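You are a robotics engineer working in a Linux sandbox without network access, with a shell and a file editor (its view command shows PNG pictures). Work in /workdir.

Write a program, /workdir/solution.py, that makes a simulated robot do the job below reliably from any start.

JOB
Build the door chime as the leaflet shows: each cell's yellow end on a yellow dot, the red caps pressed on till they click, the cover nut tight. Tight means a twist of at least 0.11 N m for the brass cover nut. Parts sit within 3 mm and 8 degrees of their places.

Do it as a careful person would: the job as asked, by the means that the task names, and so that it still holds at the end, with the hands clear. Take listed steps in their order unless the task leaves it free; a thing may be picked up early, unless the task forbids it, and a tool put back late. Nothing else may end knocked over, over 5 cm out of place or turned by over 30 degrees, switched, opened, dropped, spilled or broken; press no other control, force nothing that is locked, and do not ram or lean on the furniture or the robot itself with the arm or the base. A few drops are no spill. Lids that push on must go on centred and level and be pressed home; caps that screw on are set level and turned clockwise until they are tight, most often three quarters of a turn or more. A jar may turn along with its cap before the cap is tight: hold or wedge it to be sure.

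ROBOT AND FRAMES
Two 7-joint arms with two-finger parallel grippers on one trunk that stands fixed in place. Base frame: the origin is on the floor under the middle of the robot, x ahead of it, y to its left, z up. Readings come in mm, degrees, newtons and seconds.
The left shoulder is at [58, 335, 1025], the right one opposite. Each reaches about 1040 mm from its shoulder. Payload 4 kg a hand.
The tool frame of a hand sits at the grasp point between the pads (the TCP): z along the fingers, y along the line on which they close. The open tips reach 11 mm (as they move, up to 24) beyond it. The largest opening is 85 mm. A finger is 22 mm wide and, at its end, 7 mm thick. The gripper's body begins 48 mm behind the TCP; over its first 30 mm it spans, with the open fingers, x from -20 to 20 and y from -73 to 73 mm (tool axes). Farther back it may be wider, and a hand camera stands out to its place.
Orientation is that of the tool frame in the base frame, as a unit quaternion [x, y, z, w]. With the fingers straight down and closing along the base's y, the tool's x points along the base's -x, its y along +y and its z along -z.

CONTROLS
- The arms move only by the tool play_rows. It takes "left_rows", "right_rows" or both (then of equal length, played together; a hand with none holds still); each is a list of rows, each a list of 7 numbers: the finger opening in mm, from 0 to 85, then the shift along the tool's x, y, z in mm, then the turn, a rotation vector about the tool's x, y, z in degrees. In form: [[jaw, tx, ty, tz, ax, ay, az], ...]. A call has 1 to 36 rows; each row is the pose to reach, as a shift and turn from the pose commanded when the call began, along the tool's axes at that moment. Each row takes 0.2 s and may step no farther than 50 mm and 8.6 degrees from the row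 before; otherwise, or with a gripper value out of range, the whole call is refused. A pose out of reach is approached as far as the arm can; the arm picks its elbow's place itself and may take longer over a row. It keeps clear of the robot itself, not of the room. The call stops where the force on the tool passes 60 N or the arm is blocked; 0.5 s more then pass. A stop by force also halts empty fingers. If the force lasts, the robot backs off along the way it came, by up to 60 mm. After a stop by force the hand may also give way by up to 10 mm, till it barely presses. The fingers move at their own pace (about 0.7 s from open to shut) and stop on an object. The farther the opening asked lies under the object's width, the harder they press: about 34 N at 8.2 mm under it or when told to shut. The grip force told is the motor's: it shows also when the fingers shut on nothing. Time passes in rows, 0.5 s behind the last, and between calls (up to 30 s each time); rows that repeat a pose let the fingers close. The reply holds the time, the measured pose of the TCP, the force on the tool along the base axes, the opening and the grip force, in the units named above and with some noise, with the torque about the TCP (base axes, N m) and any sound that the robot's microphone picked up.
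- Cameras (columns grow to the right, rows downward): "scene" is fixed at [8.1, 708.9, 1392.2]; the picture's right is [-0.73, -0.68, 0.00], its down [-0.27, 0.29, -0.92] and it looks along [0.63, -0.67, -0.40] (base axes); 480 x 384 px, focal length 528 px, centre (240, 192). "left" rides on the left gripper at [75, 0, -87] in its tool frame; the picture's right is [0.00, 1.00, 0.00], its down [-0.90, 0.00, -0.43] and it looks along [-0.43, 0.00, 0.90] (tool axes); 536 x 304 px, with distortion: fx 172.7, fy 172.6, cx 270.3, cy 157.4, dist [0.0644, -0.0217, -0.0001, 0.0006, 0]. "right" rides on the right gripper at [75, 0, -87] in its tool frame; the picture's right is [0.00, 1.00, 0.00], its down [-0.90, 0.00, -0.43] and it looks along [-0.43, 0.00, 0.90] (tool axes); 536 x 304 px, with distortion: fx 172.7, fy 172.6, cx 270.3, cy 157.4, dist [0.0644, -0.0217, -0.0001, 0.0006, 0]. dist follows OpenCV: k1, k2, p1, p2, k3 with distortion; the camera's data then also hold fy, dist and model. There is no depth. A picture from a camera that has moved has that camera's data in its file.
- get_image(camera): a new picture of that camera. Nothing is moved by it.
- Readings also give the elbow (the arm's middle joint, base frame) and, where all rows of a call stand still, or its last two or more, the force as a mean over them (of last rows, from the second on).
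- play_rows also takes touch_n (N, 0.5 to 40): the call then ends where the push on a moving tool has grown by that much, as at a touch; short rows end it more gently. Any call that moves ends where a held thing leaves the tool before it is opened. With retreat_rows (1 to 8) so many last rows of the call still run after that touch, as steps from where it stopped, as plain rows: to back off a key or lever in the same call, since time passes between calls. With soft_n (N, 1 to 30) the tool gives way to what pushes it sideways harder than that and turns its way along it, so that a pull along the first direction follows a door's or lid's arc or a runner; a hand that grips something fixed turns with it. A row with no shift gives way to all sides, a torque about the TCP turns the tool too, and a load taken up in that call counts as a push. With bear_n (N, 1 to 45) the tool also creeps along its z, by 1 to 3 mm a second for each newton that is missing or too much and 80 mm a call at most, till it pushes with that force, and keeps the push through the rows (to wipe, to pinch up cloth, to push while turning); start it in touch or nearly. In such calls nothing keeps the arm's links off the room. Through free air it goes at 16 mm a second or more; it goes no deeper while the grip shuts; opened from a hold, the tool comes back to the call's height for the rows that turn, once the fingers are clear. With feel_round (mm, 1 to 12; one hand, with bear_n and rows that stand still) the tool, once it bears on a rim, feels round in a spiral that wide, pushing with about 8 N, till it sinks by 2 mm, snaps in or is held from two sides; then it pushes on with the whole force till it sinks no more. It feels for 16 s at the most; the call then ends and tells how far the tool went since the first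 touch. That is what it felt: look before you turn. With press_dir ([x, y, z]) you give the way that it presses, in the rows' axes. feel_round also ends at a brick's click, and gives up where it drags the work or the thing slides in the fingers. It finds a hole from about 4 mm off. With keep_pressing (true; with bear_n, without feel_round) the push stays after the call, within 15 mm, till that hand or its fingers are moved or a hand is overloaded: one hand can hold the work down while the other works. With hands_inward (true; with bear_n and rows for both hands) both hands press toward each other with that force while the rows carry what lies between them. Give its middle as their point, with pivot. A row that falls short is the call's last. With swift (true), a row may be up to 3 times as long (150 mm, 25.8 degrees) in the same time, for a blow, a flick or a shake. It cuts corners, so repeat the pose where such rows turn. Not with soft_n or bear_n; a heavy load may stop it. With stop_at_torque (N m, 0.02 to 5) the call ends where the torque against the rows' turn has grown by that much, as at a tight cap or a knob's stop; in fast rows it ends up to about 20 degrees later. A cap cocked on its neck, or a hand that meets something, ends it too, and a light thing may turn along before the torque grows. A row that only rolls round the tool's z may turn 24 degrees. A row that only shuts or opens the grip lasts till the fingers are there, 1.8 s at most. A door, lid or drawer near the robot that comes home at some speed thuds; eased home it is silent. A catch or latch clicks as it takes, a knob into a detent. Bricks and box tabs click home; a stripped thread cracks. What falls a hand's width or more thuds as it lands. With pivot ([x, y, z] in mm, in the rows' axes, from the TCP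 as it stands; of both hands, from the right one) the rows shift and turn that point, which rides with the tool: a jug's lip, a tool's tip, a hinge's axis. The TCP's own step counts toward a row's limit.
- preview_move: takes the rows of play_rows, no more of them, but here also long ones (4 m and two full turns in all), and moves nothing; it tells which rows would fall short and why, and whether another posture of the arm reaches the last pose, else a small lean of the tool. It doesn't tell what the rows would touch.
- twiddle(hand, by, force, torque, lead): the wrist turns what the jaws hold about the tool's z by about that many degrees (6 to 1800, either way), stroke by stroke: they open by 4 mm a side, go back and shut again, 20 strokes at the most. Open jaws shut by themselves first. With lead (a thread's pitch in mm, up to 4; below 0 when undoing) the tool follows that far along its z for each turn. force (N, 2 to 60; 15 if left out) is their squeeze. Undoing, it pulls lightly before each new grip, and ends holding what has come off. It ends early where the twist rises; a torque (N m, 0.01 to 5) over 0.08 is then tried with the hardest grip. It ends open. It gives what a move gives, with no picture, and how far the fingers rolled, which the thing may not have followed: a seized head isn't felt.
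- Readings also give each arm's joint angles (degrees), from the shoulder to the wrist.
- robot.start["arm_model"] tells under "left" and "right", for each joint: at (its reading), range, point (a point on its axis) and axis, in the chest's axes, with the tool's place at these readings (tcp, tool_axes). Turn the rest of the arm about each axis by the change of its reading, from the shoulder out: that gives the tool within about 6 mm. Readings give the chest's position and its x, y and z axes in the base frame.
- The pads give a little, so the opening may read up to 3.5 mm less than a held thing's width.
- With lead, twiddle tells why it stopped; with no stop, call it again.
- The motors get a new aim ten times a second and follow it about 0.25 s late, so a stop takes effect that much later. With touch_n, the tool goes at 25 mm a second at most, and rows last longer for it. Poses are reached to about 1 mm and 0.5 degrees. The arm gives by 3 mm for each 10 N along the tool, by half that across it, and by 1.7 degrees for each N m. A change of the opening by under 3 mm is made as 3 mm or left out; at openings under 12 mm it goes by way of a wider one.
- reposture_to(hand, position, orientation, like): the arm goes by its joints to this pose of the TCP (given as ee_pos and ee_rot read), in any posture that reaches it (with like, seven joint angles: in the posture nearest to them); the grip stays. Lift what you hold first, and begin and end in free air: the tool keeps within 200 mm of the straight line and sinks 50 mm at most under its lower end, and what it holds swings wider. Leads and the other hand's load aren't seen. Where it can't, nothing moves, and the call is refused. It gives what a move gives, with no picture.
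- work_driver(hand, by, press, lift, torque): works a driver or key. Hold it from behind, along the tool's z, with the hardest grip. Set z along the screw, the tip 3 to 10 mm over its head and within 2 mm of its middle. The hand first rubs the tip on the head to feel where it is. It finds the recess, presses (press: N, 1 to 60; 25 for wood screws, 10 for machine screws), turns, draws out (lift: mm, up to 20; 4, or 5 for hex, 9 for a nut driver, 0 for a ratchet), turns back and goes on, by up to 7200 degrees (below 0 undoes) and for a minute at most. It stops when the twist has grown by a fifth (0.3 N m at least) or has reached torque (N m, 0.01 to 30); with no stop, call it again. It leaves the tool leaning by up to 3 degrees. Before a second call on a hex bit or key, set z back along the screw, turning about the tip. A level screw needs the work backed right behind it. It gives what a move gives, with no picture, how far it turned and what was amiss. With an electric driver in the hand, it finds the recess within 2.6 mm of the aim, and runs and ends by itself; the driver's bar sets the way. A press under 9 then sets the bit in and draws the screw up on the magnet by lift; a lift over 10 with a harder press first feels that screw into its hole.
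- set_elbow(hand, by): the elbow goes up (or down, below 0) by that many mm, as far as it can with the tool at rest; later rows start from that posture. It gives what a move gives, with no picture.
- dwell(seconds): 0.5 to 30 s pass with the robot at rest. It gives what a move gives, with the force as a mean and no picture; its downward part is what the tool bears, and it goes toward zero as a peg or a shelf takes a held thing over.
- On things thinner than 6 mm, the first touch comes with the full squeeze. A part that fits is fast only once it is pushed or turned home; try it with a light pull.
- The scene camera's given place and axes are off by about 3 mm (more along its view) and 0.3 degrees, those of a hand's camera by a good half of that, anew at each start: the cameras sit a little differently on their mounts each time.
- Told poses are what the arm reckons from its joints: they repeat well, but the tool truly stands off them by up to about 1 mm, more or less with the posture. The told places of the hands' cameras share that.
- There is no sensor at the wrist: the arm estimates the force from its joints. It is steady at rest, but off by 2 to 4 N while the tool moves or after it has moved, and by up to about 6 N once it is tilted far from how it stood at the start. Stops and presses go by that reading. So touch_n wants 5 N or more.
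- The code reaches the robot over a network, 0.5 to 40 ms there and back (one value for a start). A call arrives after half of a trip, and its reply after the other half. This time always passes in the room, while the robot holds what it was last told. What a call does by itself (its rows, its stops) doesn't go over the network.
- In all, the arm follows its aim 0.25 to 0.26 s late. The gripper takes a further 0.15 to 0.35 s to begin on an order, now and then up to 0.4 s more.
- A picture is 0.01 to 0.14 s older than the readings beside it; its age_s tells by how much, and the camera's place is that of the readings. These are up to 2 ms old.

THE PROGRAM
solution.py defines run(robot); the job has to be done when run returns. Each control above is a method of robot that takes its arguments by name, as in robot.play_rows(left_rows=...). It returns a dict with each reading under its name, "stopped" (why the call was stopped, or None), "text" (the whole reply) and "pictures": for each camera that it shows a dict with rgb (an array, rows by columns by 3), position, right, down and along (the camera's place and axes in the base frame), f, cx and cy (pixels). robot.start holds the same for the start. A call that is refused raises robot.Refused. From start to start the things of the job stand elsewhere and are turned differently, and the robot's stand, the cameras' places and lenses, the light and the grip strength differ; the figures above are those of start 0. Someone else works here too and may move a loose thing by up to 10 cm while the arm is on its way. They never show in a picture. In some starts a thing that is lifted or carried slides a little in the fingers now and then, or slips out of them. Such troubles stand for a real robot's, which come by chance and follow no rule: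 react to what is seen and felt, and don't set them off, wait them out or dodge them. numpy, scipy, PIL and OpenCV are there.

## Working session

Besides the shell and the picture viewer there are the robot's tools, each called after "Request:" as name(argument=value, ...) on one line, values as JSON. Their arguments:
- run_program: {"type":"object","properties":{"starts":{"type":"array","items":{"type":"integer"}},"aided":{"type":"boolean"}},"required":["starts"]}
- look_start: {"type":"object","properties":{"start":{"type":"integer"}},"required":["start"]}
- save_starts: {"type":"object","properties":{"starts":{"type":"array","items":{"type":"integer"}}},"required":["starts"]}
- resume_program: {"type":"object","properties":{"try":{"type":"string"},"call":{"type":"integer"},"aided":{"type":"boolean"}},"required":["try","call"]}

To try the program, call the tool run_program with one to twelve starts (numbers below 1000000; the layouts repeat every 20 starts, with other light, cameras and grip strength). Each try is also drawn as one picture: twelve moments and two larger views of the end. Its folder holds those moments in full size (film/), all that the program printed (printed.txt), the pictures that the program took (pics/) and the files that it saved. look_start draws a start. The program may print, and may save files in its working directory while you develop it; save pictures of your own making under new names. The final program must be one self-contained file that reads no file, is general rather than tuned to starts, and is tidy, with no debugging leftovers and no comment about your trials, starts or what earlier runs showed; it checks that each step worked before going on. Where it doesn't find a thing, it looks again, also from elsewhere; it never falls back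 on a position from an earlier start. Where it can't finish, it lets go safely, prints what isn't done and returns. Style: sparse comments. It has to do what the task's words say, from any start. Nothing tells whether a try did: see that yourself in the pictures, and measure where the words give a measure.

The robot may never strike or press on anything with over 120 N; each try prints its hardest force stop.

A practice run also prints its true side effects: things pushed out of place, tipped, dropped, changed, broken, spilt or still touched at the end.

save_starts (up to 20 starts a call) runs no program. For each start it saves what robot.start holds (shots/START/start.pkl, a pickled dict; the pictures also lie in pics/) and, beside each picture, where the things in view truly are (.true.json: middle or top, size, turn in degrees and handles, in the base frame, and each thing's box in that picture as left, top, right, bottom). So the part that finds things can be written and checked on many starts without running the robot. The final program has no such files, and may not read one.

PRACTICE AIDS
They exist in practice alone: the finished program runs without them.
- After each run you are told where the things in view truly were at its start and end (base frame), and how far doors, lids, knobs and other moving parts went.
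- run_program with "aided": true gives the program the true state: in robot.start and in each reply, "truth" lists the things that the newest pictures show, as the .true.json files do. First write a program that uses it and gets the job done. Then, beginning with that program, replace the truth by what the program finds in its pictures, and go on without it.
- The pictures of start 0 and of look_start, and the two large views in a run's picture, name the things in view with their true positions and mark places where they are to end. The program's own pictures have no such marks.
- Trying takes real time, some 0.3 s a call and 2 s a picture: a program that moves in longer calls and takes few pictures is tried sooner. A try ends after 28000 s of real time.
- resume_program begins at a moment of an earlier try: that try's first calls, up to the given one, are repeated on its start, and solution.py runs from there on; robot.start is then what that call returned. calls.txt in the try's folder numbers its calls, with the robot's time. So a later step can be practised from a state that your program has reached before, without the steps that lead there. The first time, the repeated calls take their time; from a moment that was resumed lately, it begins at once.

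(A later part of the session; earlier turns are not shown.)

View /workdir/mine/o.png

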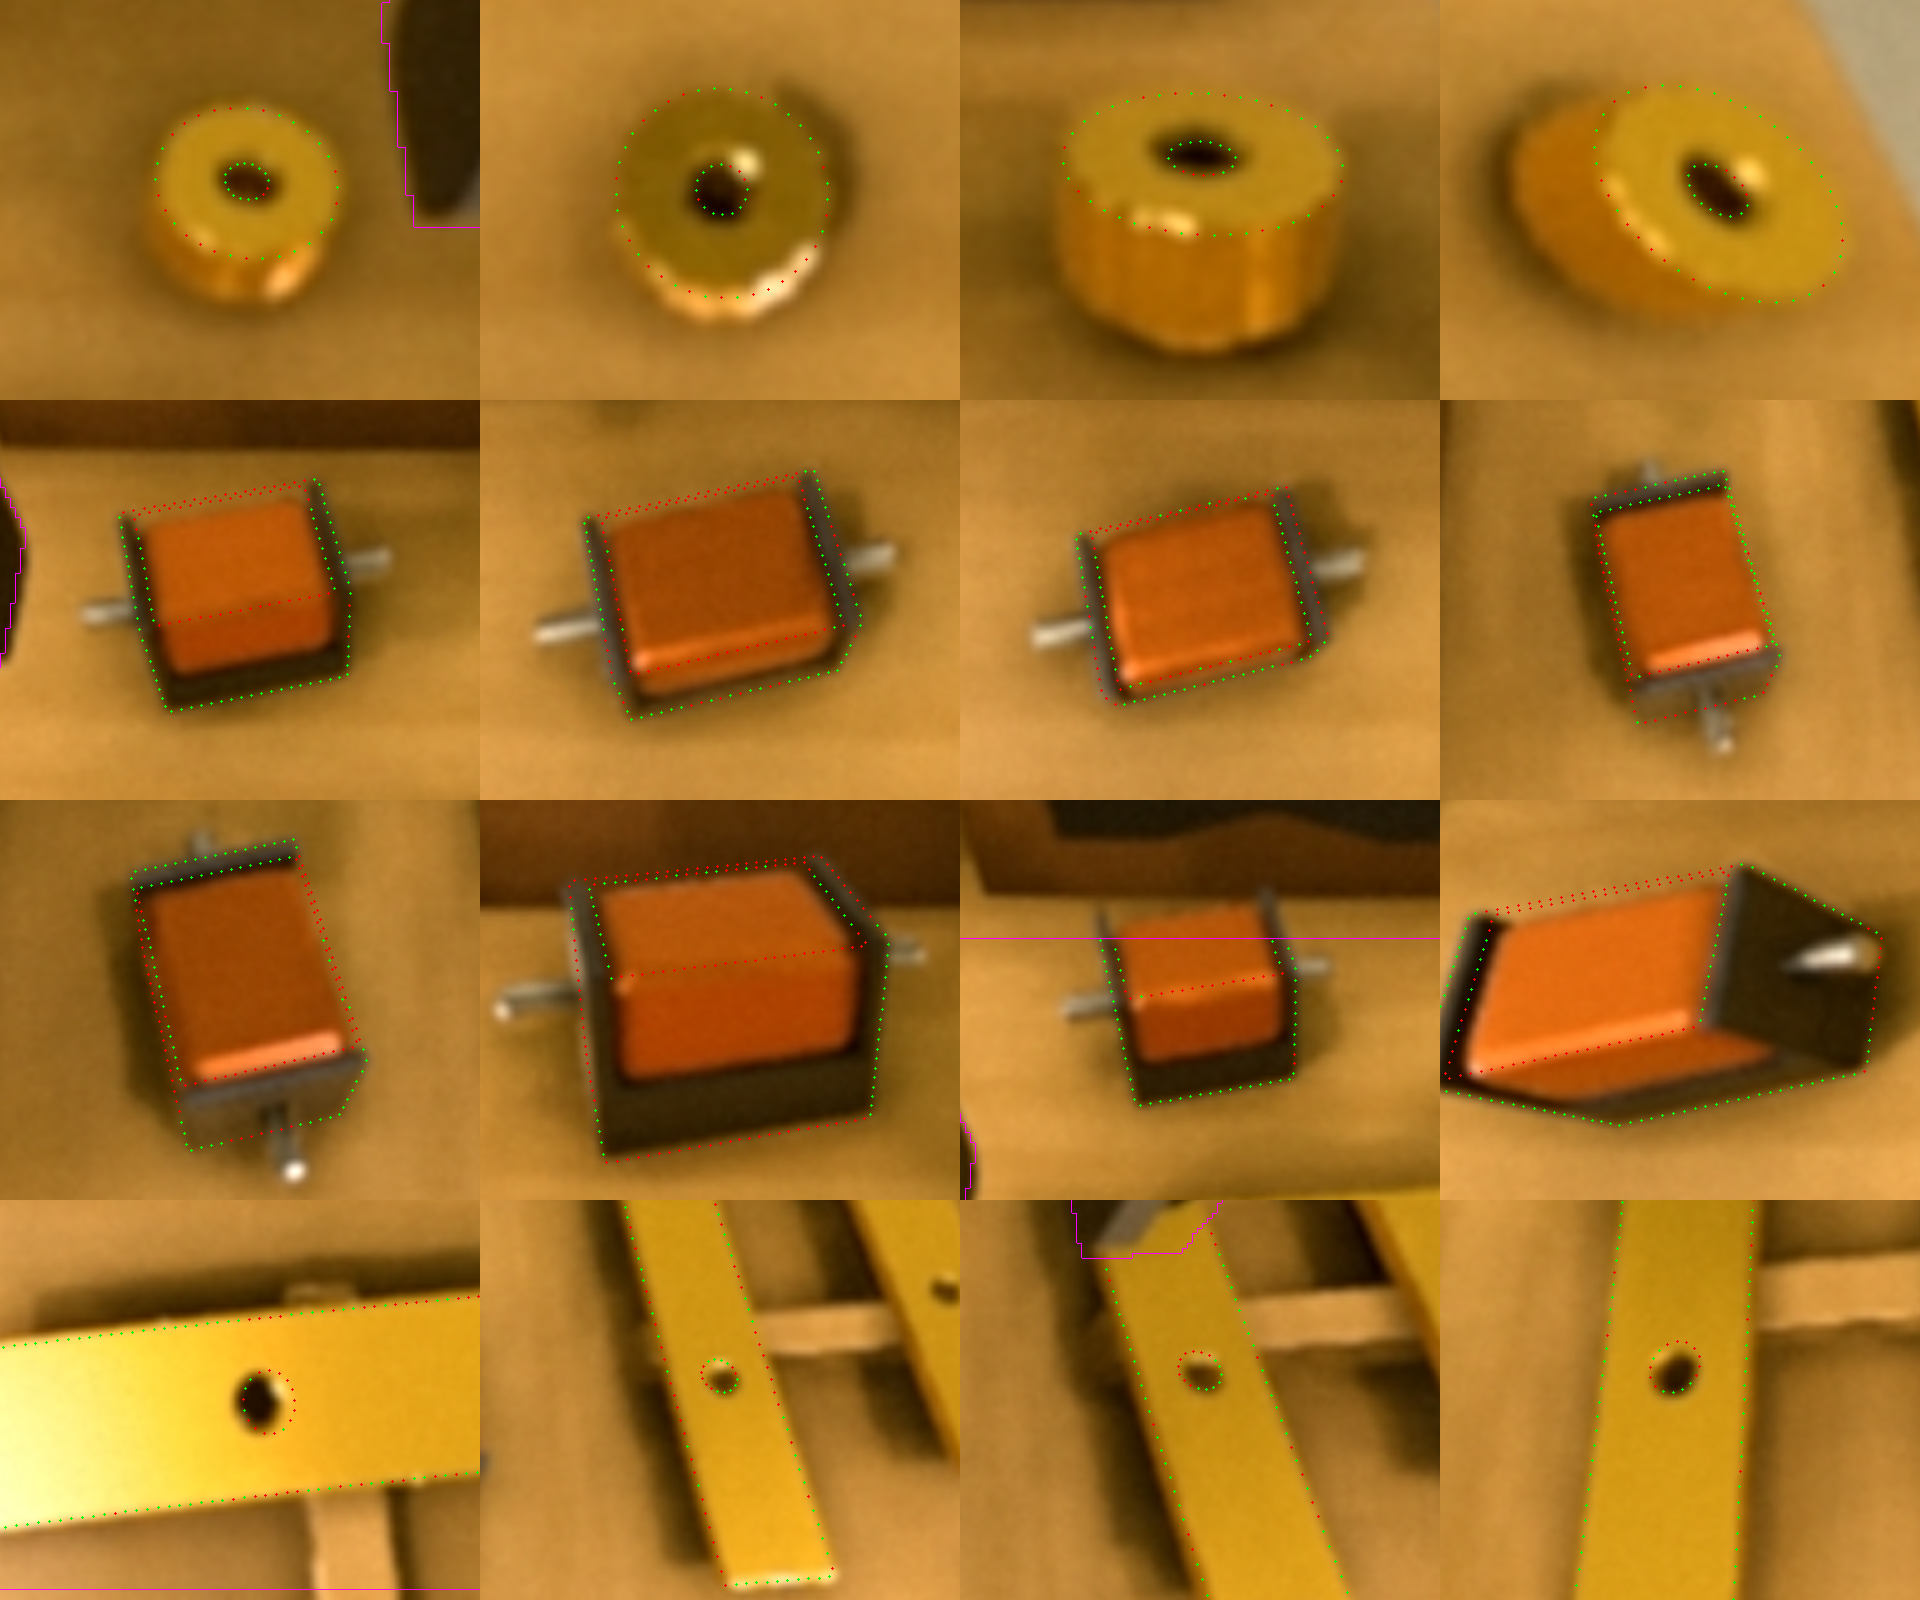

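```bash
cd /workdir && ls && cat build.sh && wc src/*.py && cat src/a_vision.py
```

```text
__pycache__
build.sh
col.py
geo.py
lay.py
leaf.py
lib0.py
met1.py
met2.py
met3.py
met4.py
met5.py
mine
pics
runs
shots
solution.py
src
start0
t1.py
t10.py
t2.py
t3.py
t4.py
t5.py
t6.py
t7.py
t8.py
t9.py
tile.py
v.py
#!/bin/bash
# ./build.sh [final] [extra.py]
cd /workdir
if [ "$1" = final ]; then cat src/a_*.py src/b_*.py src/c_*.py src/d_*.py | grep -v '#D$' > solution.py
else cat src/a_*.py src/b_*.py src/c_*.py src/d_*.py src/z_debug.py $1 > solution.py; fi
python3 -m py_compile solution.py && wc -l solution.py
  270  1565 11688 src/a_vision.py
  161  1116  7757 src/b_parts.py
  110   600  4768 src/c_hand.py
  393  2224 18925 src/d_job.py
   19   187  1545 src/z_debug.py
  953  5692 44683 total
"""Builds the door chime: cells, clamp, coil, grommets, tone bars, caps, cover, nut.

Lengths are in mm, angles in degrees, poses are 4x4 matrices. A part's frame has its
origin in the middle of its underside. The chime's frame is that of its base plate:
x towards the coil's end, y towards the long bar, z up from the bench.
"""
import copy
from dataclasses import dataclass

import cv2
import numpy as np
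from scipy import ndimage
from scipy.spatial.transform import Rotation


# ---------------------------------------------------------------- geometry

def pose(x=0.0, y=0.0, z=0.0, yaw=0.0):
    T = np.eye(4)
    T[:3, :3] = Rotation.from_euler("z", yaw, degrees=True).as_matrix()
    T[:3, 3] = x, y, z
    return T


def twist(v):
    """The pose of a shift v[:3] and a rotation vector v[3:6]."""
    T = np.eye(4)
    T[:3, :3] = Rotation.from_rotvec(np.array(v[3:6], float), degrees=True).as_matrix()
    T[:3, 3] = v[:3]
    return T


def untwist(T):
    return np.r_[T[:3, 3], Rotation.from_matrix(T[:3, :3]).as_rotvec(degrees=True)]


def inv(T):
    return np.linalg.inv(T)


def apply(T, points):
    return np.asarray(points, float) @ T[:3, :3].T + T[:3, 3]


def yaw_of(T):
    return float(np.degrees(np.arctan2(T[1, 0], T[0, 0])))


def tilt_of(T):
    return float(np.degrees(np.arccos(np.clip(T[2, 2], -1, 1))))


def wrap(angle, period=360.0):
    return (angle + period / 2) % period - period / 2


def apart(A, B):
    return float(np.hypot(*(A[:2, 3] - B[:2, 3])))


def box(length, width, z0, z1, x=0.0, y=0.0):
    return np.array([[x + i * length / 2, y + j * width / 2, z]
                     for z in {z0, z1} for i in (-1, 1) for j in (-1, 1)], float)


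def rounded(length, width, z0, z1, r, x=0.0):
    rings = [(r * (1 - np.cos(a)), r * (1 - np.sin(a))) for a in np.radians([0, 30, 60, 90])]
    return np.vstack([box(length - 2 * d, width - 2 * d, z0 + h, z1 - h, x) for d, h in rings])


def cylinder(diameter, z0, z1, x=0.0, y=0.0):
    a = np.linspace(0, 2 * np.pi, 32, endpoint=False)
    ring = np.c_[x + np.cos(a) * diameter / 2, y + np.sin(a) * diameter / 2]
    return np.vstack([np.c_[ring, np.full(len(a), z)] for z in {z0, z1}])


# ---------------------------------------------------------------- pictures

# Mixes of red, green and blue (each relative to the bench's wood) in which a material stands out.
TINTS = {"white": (-1, 0, 1), "brass": (-1.5, 2, -0.5), "red": (1, -1, 0), "cell": (-1, 2, -1),
         "dark": (-1, 0, 0), "blue": (-1, 0, 0.6), "light": (0, 1, 0), "shade": (0, -1, 0),
         "not brass": (1.5, -2, 0.5)}


def ramp(value, low, high):
    return np.clip((value - low) / (high - low), 0, 1)


def likeness(colour, material):
    """From 0 to 1, how much colours (relative to the wood) look like a material."""
    r, g, b = np.moveaxis(np.maximum(colour, 0.01), -1, 0)
    warm, yellow = np.log(r / g), np.log(g / b)
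    tests = {
        "wood": lambda: ramp(abs(warm), 0.22, 0.12) * ramp(yellow, -0.35, -0.2) * ramp(r, 0.2, 0.35),
        "white": lambda: ramp(yellow, -0.1, -0.25) * ramp(g, 0.55, 0.8) * ramp(warm, -0.6, -0.45),
        "dark": lambda: ramp(r, 0.45, 0.3) * ramp(warm, -0.6, -0.4) * ramp(yellow, 0.9, 0.5),
        "red": lambda: ramp(warm, 0.22, 0.42) * ramp(yellow, 0.9, 0.6) * ramp(r, 0.2, 0.35),
        "orange": lambda: ramp(warm, 0.2, 0.35) * ramp(yellow, 0.3, 0.6) * ramp(r, 0.25, 0.4),
        "brown": lambda: ramp(warm, 0.08, 0.18) * ramp(g, 0.7, 0.5),
        "blue": lambda: ramp(warm, -0.35, -0.6) * ramp(yellow, -0.4, -0.7),
        "green": lambda: ramp(warm, -0.35, -0.65) * ramp(yellow, -0.55, -0.35),
        "brass": lambda: (ramp(4 - (3 * r + b) / g, 0.45, 0.75) * ramp(warm, -0.45, -0.3)
                          * ramp(r, 0.2, 0.35)),
    }
    return tests[material]().astype(np.float32)


def tip_reach(gap):
    """How far the fingertips stand beyond the TCP."""
    return float(np.interp(gap, [0, 20, 30, 40, 60, 85], [24, 24, 23.3, 22.3, 18.7, 11]))


def gripper_solids(gap):
    g, t = gap / 2, tip_reach(gap)
    solids = [box(40, 80, -70, -48)]
    for s in (-1, 1):
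        solids.append(box(22, 12, t - 42, t - 3, 0, s * (g + 6)))
        solids.append(np.vstack([box(26, 33, t - 40, t - 40, 0, s * (g + 16.5)),
                                 box(36, 55 + g / 3, -62, -62, 0, s * (36 + g / 6))]))
    return solids


class View:
    """A hand camera's picture, with the camera's corrected pose."""

    def __init__(self, picture, mount, tool, gap, wood=None):
        self.told = np.eye(4)
        axes = np.c_[picture["right"], picture["down"], picture["along"]]
        self.told[:3, :3] = Rotation.from_matrix(axes).as_matrix()
        self.told[:3, 3] = picture["position"]
        self.place(mount)
        self.tool, self.gap = tool, gap
        self.focal = np.array([picture["f"], picture.get("fy", picture["f"])])
        self.centre = np.array([picture["cx"], picture["cy"]])
        self.dist = np.array(picture.get("dist", np.zeros(5)), float)
        self.rgb = np.asarray(picture["rgb"], np.float32)[..., :3]
        self.clear = np.pad(np.ones(np.subtract(self.rgb.shape[:2], 4), np.uint8), 2)
        self.hide(apply(tool, solid) for solid in gripper_solids(gap))
        self.wood = self.wood_colour(wood)
        self.colour = (self.rgb + 4) / (self.wood + 4)

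    def place(self, mount):
        self.camera = self.told @ twist(mount)
        self.eye = self.camera[:3, 3]

    def hide(self, solids):
        for solid in solids:
            outline = cv2.convexHull(self.project(solid).round().astype(np.int32))
            cv2.fillConvexPoly(self.clear, outline, 0)

    def without(self, solids):
        other = copy.copy(self)
        other.clear = self.clear.copy()
        other.hide(solids)
        return other

    def wood_colour(self, guess):
        pixels = self.rgb[self.clear > 0][::5] + 4
        hue = np.log(pixels[:, :2] / pixels[:, 1:])
        usable = (pixels[:, 0] > 60) & (pixels[:, 0] < 254)
        if guess is None:
            aim, span = np.array([0.3, 0.7]), np.array([0.15, 0.35])
        else:
            aim, span = np.log((guess[:2] + 4) / (guess[1:] + 4)), np.array([0.06, 0.2])
        alike = usable & (np.abs(hue - aim) < span).all(1)
        if alike.sum() < 1000 and guess is not None:
            return guess
        return (np.median(pixels[alike if alike.any() else usable], axis=0) - 4).astype(np.float32)

    def flat(self, points):
        p = (np.asarray(points, float) - self.eye) @ self.camera[:3, :3]
        return p[..., :2] / np.maximum(p[..., 2:], 1.0)

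    def project(self, points):
        q = self.flat(points)
        x, y = q[..., 0], q[..., 1]
        k1, k2, p1, p2, k3 = self.dist
        r = np.minimum(x * x + y * y, 3.3)
        g = 1 + r * (k1 + r * (k2 + r * k3))
        bent = np.stack([x * g + 2 * p1 * x * y + p2 * (r + 2 * x * x),
                         y * g + 2 * p2 * x * y + p1 * (r + 2 * y * y)], -1)
        return np.clip(bent * self.focal + self.centre, -3000, 3000)

    def sample(self, image, pixels, method=cv2.INTER_LINEAR):
        pixels = np.asarray(pixels, np.float32)
        return cv2.remap(image, pixels[..., 0], pixels[..., 1], method)

    def tint(self, name):
        return self.colour @ np.array(TINTS[name], np.float32)

    def colours_at(self, points):
        """Colours at a grid of points, and whether each is in sight."""
        pixels = self.project(points)
        return self.sample(self.colour, pixels), self.sample(self.clear, pixels, cv2.INTER_NEAREST) > 0


def find_edges(view, shape, T, reach):
    """Looks across the outlines of a shape's solids for the picture's edges.

    Returns the outline points (in the shape's frame), their outward normals and the
    edges' places (in the picture), and a weight for each."""
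    found = []
    for tint in sorted({tint for _, tint in shape}):
        points, tangents = [], []
        for solid in (s for s, t in shape if t == tint):
            flat = view.flat(apply(T, solid)) * view.focal
            ring = cv2.convexHull(flat.astype(np.float32), returnPoints=False)[:, 0]
            a, b = ring, np.roll(ring, -1)
            lengths = np.linalg.norm(flat[b] - flat[a], axis=1) + 1e-9
            ends = np.cumsum(lengths)
            count = int(np.clip(ends[-1] / 2, 16, 400))
            along = (np.arange(count) + 0.5) * ends[-1] / count
            k = np.searchsorted(ends, along)
            step = solid[b[k]] - solid[a[k]]
            points.append(solid[b[k]] - step * ((ends[k] - along) / lengths[k])[:, None])
            tangents.append(step / np.linalg.norm(step, axis=1, keepdims=True))
        points, tangents = np.vstack(points), np.vstack(tangents)
        pixels = view.project(apply(T, points))
        d = view.project(apply(T, points + 0.2 * tangents)) - pixels
        normals = np.c_[d[:, 1], -d[:, 0]] / (np.linalg.norm(d, axis=1, keepdims=True) + 1e-12)
        offsets = np.arange(-reach - 1.5, reach + 1.51, 0.25)
        lines = pixels[:, None] + offsets[None, :, None] * normals[:, None]
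        near = lines[:, np.abs(offsets) <= 1.5]
        seen = view.sample(view.clear, near, cv2.INTER_NEAREST).all(1)
        profile = view.sample(view.tint(tint), lines, cv2.INTER_CUBIC)
        drop = -4 * ndimage.gaussian_filter1d(profile, 2.5, axis=1, order=1, mode="nearest")
        drop *= view.sample(view.clear, lines, cv2.INTER_NEAREST)
        best = 6 + np.argmax((drop * (1 - 0.4 * (offsets / reach) ** 2))[:, 6:-6], axis=1)
        before, peak, after = (drop[np.arange(len(best)), best + i] for i in (-1, 0, 1))
        fine = 0.5 * (after - before) / np.maximum(2 * peak - before - after, 1e-6)
        edges = pixels + normals * (offsets[best] + 0.25 * np.clip(fine, -3, 3))[:, None]
        usual = np.percentile(peak[seen], 70) if seen.any() else 1.0
        weight = np.clip(peak / max(0.7 * usual, 0.04), 0, 1) ** 2 * (peak > 0.02) * (np.abs(fine) < 3)
        found.append([part[seen] for part in (points, normals, edges, weight)])
    return [np.concatenate(parts) for parts in zip(*found)]


def solve(misses, weights, x, prior, spread, scale):
    """Robust Gauss-Newton steps; returns the estimate and its standard deviations."""
    for _ in range(4):
        r = misses(x)
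        J = np.stack([(misses(x + 0.01 * e) - r) / 0.01 for e in np.eye(len(x))], 1)
        w = 3 * weights / (1 + (r / scale) ** 2) ** 2
        H = J.T @ (J * w[:, None]) + np.diag(1 / spread ** 2)
        x = x - np.linalg.solve(H, J.T @ (w * r) + (x - prior) / spread ** 2)
    return x, np.sqrt(np.diag(np.linalg.inv(H)))


class Fit:
    """The pose near T at which a shape's outlines lie on the edges in the views.

    spread tells how far it may differ from T along and about the shape's own axes."""

    def __init__(self, views, shape, T, spread, reach=6):
        spread = np.r_[np.maximum(spread, 1e-3), 0.3]
        x = np.zeros(7)
        for span in (reach, reach, (reach + 2) / 2, 2, 1.5):
            edges = [find_edges(view, shape, T @ twist(x), span) for view in views]
            weights = np.concatenate([e[3] for e in edges])

            def misses(x):
                at = T @ twist(x)
                return np.concatenate([((view.project(apply(at, points)) - seen) * normals).sum(1) + x[6]
                                       for view, (points, normals, seen, _) in zip(views, edges)])

            x, sigma = solve(misses, weights, x, np.zeros(7), spread, max(0.5, span - 1))
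        self.pose, self.sigma, self.swell = T @ twist(x), sigma[:6], x[6]
        good = (np.abs(misses(x)) < 0.7) & (weights > 0.2)
        self.support = int(good.sum())
        self.score = self.support / max(len(good), 8)
```

```bash
cd /workdir && cat src/b_parts.py src/c_hand.py
```

```text
# ---------------------------------------------------------------- the kit

PLATE_TOP, BED_TOP, COLLAR_TOP, PIN_TOP, STUD_TOP = 8.0, 11.0, 14.0, 36.0, 59.3
CRADLES = (-72.0, -44.0, -16.0, 12.0)
DOT_Y = 18.5
PINS = ((-56.0, 45.0), (56.0, 45.0), (-40.0, -45.0), (40.0, -45.0))
STUD_X = 58.0


@dataclass(eq=False)
class Part:
    name: str
    size: tuple          # length, width, height
    shape: list          # convex solids, each with the tint that shows its outline
    patch: tuple         # what is searched for: material, length, width, x, z, margin
    marks: tuple = ()    # materials that show at points on its top
    period: int = 360    # the turn after which it looks the same, 0 if round
    rests: tuple = (0,)  # heights at which it may lie
    tips: float = 1.5    # where the fingertips go, over its underside
    width: float = 14.0  # what the fingers then span
    grip_x: float = 0.0

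    @property
    def turns(self):
        return range(0, 360, 180 if self.period else 15)

    def grip(self, yaw, pitch):
        """A hand's pose, in the part's frame, as it holds the part."""
        tips = pose(self.grip_x, 0, self.tips + 11 * abs(np.sin(np.radians(pitch))), yaw)
        return tips @ twist([0, 0, 0, 0, -pitch, 0]) @ pose(z=tip_reach(self.width))


def holes(diameter, x, z, tint):
    return [(cylinder(diameter, z, z, side * x), tint) for side in (-1, 1)]


def tone_bar(name, length, x):
    return Part(name, (length, 20, 4), [(box(length, 20, 4, 4), "brass")] + holes(6.5, x, 4, "not brass"),
                ("brass", length, 20, 0, 4, 4), period=180, rests=(12, 0), tips=-1.5, width=20)


PLATE = Part("base", (230, 125, 8), [(rounded(230, 125, 0, PLATE_TOP, 1.5), "white")],
             ("white", 230, 125, 0, 6, 8), period=180)
CELL = Part("cell", (50, 14.5, 14.5), [(cylinder(14.5, -25, 25)[:, [2, 1, 0]] + [0, 0, 7.25], "cell")],
            ("green", 34, 14, -8, 7.25, 6), (("brass", [(15, 0, 14), (20, 0, 14)]),),
            rests=(5, 0), tips=3.5, width=14.5)
CLAMP = Part("clamp", (158, 14, 9), [(box(158, 14, 0, 9), "blue")],
             ("blue", 158, 14, 0, 5, 6), period=180, rests=(12, 0), tips=1.5)
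COIL = Part("coil", (40, 28, 30), [(box(39.5, 27.5, 0, 30), "shade"), (box(33.5, 25, 12, 28.5), "red")],
            ("orange", 28, 28, 0, 22, 12), period=180, tips=17, width=26)
GROMMET = Part("grommet", (14, 14, 10), [(cylinder(13, 0.5, 9.5), "dark")],
               ("dark", 14, 14, 0, 5, 7), period=0)
LONG_BAR = tone_bar("long bar", 190, 56)
SHORT_BAR = tone_bar("short bar", 156, 40)
CAP = Part("cap", (14, 14, 12), [(np.vstack([cylinder(13, 0, 11), cylinder(11, 12, 12)]), "red")],
           ("red", 14, 14, 0, 6, 8), period=0)
COVER = Part("cover", (230, 125, 51),
             [(rounded(95.5, 24, 36, 51, 2.5, -26), "light")]
             + [(box(3.75, 25.75, 39, 39, 12 * i - 89.5, y), "dark") for i in range(16) for y in (-39, 39)],
             ("white", 95, 24, -26, 48, 10),
             (("brown", [(x, y, 39) for x in (40, 75, 105) for y in (-18, 18)]),
              ("brown", [(-100, y, 39) for y in (-18, 0, 18)])), tips=41, width=24, grip_x=-5)
NUT = Part("nut", (22, 22, 14), [(cylinder(22.3, 14, 14), "brass"), (cylinder(6, 14, 14), "not brass")],
           ("brass", 22, 22, 0, 14, 6), period=0, tips=4, width=22)


def solids_of(part, T, margin=2.0):
    length, width, height = part.size
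    return apply(T, box(length + 2 * margin, width + 2 * margin, 0, height + margin))


# ---------------------------------------------------------------- finding things

def patch_scores(like, seen, length, width, margin, pitch):
    """How well a rectangle along the map's rows is filled, and its surroundings are not."""
    def mean(l, w, x=0.0, y=0.0):
        size = (int(l / pitch) | 1, int(w / pitch) | 1)
        value = (cv2.blur(like, size) + 0.03) / (cv2.blur(seen, size) + 0.06)
        return np.roll(value, (-round(y / pitch), -round(x / pitch)), (0, 1))

    end = min(0.7 * width, length / 3)
    inner = [mean(0.7 * length, 0.7 * width)]
    if length > 1.5 * width:
        inner += [mean(end, 0.7 * width, s * (length - end - 4) / 2) for s in (-1, 1)]
    outer = [mean(6, width, s * (length / 2 + margin + 3)) for s in (-1, 1)]
    outer += [mean(length, 6, 0, s * (width / 2 + margin + 3)) for s in (-1, 1)]
    whole = mean(length + 2, width + 2)
    return 0.6 * (np.min(inner, axis=0) - np.max(outer, axis=0)) + 0.4 * whole


def candidates(view, part, centre, radius):
    """For each place around centre where the part's patch shows, the rough poses it may have."""
    material, length, width, x, z, margin = part.patch
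    pitch = 2.0 if width < 50 else 4.0
    n = int((radius + length / 2 + 20) / pitch)
    X, Y = np.meshgrid(*[np.arange(-n, n + 1) * pitch] * 2)
    colour, seen = view.colours_at(np.dstack([X, Y, np.full_like(X, z)]) + centre)
    maps = np.dstack([likeness(colour, material) * seen, seen]).astype(np.float32)
    best, turn = np.zeros(X.shape, np.float32), np.zeros(X.shape)
    for yaw in np.arange(0, 180, max(3, 500 // length)) if length > width else [0]:
        M = cv2.getRotationMatrix2D((n, n), float(yaw), 1)
        turned = cv2.warpAffine(maps, M, X.shape)
        score = patch_scores(*cv2.split(turned), length, width, margin, pitch)
        score = cv2.warpAffine(score, M, X.shape, flags=cv2.WARP_INVERSE_MAP)
        turn[score > best] = yaw
        best = np.maximum(best, score)
    best[np.hypot(X, Y) > radius] = 0
    found = []
    while best.max() > 0.45 and len(found) < 8:
        k = np.unravel_index(best.argmax(), best.shape)
        flips = range(0, part.period or 1, 180 if length > width else 20)
        found.append([pose(*centre + [X[k], Y[k], 0], turn[k] + flip) @ pose(-x) for flip in flips])
        best[np.hypot(X - X[k], Y - Y[k]) < max(width, 0.3 * length)] = 0
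    return found


def share(view, material, points):
    """How much the points that are in sight look like the material; 0.5 if none is."""
    colour, seen = view.colours_at(np.asarray(points)[None])
    return float(likeness(colour, material)[seen].mean()) if seen.any() else 0.5


def lying(views, part, T, reach=6, rise=0.0):
    spread = [6, 6, rise, 0, 0, 6 if part.period else 0]
    if part is COVER:
        T, reach = Fit(views, part.shape[:1], T, spread, 2 * reach).pose, 2
    return Fit(views, part.shape, T, spread, reach)


def sightings(view, part, centre, radius):
    """The fits of this part that the view shows lying around centre, a point on the bench."""
    fits = []
    for poses in candidates(view, part, centre + [0, 0, part.rests[0]], radius):
        tried = [lying([view], part, T, 4) for T in poses
                 if all(share(view, material, apply(T, points)) > 0.4 for material, points in part.marks)]
        fits += sorted((fit for fit in tried if fit.score > 0.35), key=lambda fit: fit.score)[-1:]
    return fits


def fit_mount(views, T):
    """The camera's offset on its mount and the plate's pose that agree best with all views."""
    spread = np.array([2.5, 2.5, 2.5, 0.2, 0.2, 0.2, 5, 5, 0.1, 0.1, 0.1, 3, 0.3])
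    x = np.zeros(13)

    def placed(x):
        for view in views:
            view.place(x[:6])
        return T @ twist(x[6:12])

    def misses(x):
        at = placed(x)
        return np.concatenate([((view.project(apply(at, points)) - seen) * normals).sum(1) + x[12]
                               for view, (points, normals, seen, _) in zip(views, edges)])

    for span in (8, 6, 4, 2, 1.5, 1.5):
        edges = [find_edges(view, PLATE.shape, placed(x), span) for view in views]
        x, _ = solve(misses, np.concatenate([e[3] for e in edges]), x, np.zeros(13), spread, max(0.5, span - 1))
    at = placed(x)
    return x[:6], pose(*at[:3, 3], yaw_of(at))


# ---------------------------------------------------------------- the arms

FLIP = np.diag([-1.0, 1.0, -1.0, 1.0])
REACH, WRIST = 722.0, 310.0


def raised(T, by):
    return pose(z=by) @ T


def envelope(gap):
    """Points on the outside of a hand: fingers, knuckles, body, wrist and camera."""
    g, t = gap / 2, tip_reach(gap)
    parts = [box(l, 2 * w, z, z) for l in (0, 22) for w, z in ((g, -t), (g + 7, -t), (g + 12, 12 - t))]
    parts += [box(30, 2 * g + 64, 42 - t, 42 - t), box(40, g + 104, 50, 75)]
    parts += [cylinder(90, z, z)[::4] for z in range(90, 300, 40)]
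    parts += [box(40, w, 70, 115, -78) for w in (0, 124)]
    return np.vstack(parts)


class Hand:
    """One arm. Its poses are the TCP's, with z up the fingers and x away from the camera."""

    def __init__(self, robot, side):
        self.robot, self.side = robot, side
        self.sign = 1 if side == "left" else -1
        self.shoulder = np.array(robot.start["chest position"]) + [58, 335 * self.sign, 0]
        self.read(robot.start)
        self.aim, self.jaw = self.at, 85.0
        self.mount, self.wood, self.chime = np.zeros(6), None, None

    def read(self, reply):
        tool = np.eye(4)
        tool[:3, :3] = Rotation.from_quat(reply[self.side + "_ee_rot"]).as_matrix()
        tool[:3, 3] = reply[self.side + "_ee_pos"]
        self.at = tool @ FLIP
        self.gap = reply[self.side + "_opening"]
        self.squeeze = reply[self.side + "_grasp_force"]
        self.force = np.array(reply[self.side + "_ft_force"])
        self.text = reply["text"]

    def look(self):
        reply = self.robot.get_image(camera=self.side)
        view = View(reply["pictures"][self.side], self.mount, self.at @ FLIP, self.gap, self.wood)
        if self.wood is None:
            self.wood = view.wood
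        keep(self, reply, view)  #D
        return view

    def slack(self, H):
        return REACH - np.linalg.norm(apply(H, [0, 0, WRIST]) - self.shoulder)

    def bearing(self, H):
        return np.degrees(np.arctan2(H[1, 3] - self.shoulder[1], H[0, 3] - self.shoulder[0]))

    def roll(self, H):
        """How far the last joint stands from its outer stop; it goes from about -10 to 335."""
        return wrap(self.sign * (yaw_of(H) - self.bearing(H)) - 160) + 160

    def facing(self, H, yaw=0.0):
        """An upright pose at H's place, as near to this yaw as the last joint likes."""
        H = pose(*H[:3, 3], yaw)
        return H @ pose(yaw=self.sign * (np.clip(self.roll(H), 20, 320) - self.roll(H)))

    def leaned(self, H):
        """H, leaning outwards about the TCP as little as brings it within reach."""
        b = np.radians(self.bearing(H))
        axis = H[:3, :3].T @ [np.sin(b), -np.cos(b), 0]
        for angle in np.arange(0, 25, 0.5):
            leaning = H @ twist(np.r_[0, 0, 0, axis * angle])
            if self.slack(leaning) >= 0:
                break
        return leaning

    def coordinates(self, H):
        yaw = self.bearing(H) + self.sign * self.roll(H)
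        return np.r_[H[:3, 3], untwist(inv(pose(*H[:3, 3], yaw)) @ H)[3:], yaw]

    def move(self, *goals, jaw=None, step=45.0, rest=0, **options):
        """Goes through the poses and stays for rest rows. Returns why it stopped, or None."""
        self.jaw = self.jaw if jaw is None else float(jaw)
        points = [self.coordinates(self.aim)]
        for goal in goals or [self.aim]:
            a, b = points[-1], self.coordinates(goal)
            far, turn = np.linalg.norm((b - a)[:3]), np.linalg.norm((b - a)[3:6]) + abs(b[6] - a[6])
            if far > 0.02 or turn > 0.02 or len(points) == 1:
                points += list(np.linspace(a, b, 1 + int(np.ceil(max(far / step, turn / 8, 1))))[1:])
        points += points[-1:] * rest
        while len(points) > 1:
            count = sum(np.cumprod([abs(p[6] - points[0][6]) < 170 for p in points[1:37]]))
            way = [pose(*p[:3], p[6]) @ twist(np.r_[0, 0, 0, p[3:6]]) for p in points[1:count + 1]]
            rows = [[self.jaw, *map(float, untwist(FLIP @ inv(self.aim) @ H @ FLIP))] for H in way]
            reply = self.robot.play_rows(**{self.side + "_rows": rows}, **options)
            self.read(reply)
            miss = untwist(inv(way[-1]) @ self.at)
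            trace(self, way[-1], reply, options)  #D
            strayed = reply["stopped"] or np.abs(miss).max() > 2.5
            self.aim = self.at if strayed else way[-1] @ twist(miss / 2)
            if reply["stopped"]:
                return reply["stopped"]
            points = [self.coordinates(self.aim)] + points[count + 1:]
        return None

    def set_jaw(self, jaw):
        self.move(jaw=jaw, rest=2)

    def rise(self, by, **options):
        return self.move(self.leaned(raised(self.aim, by)), **options)
```

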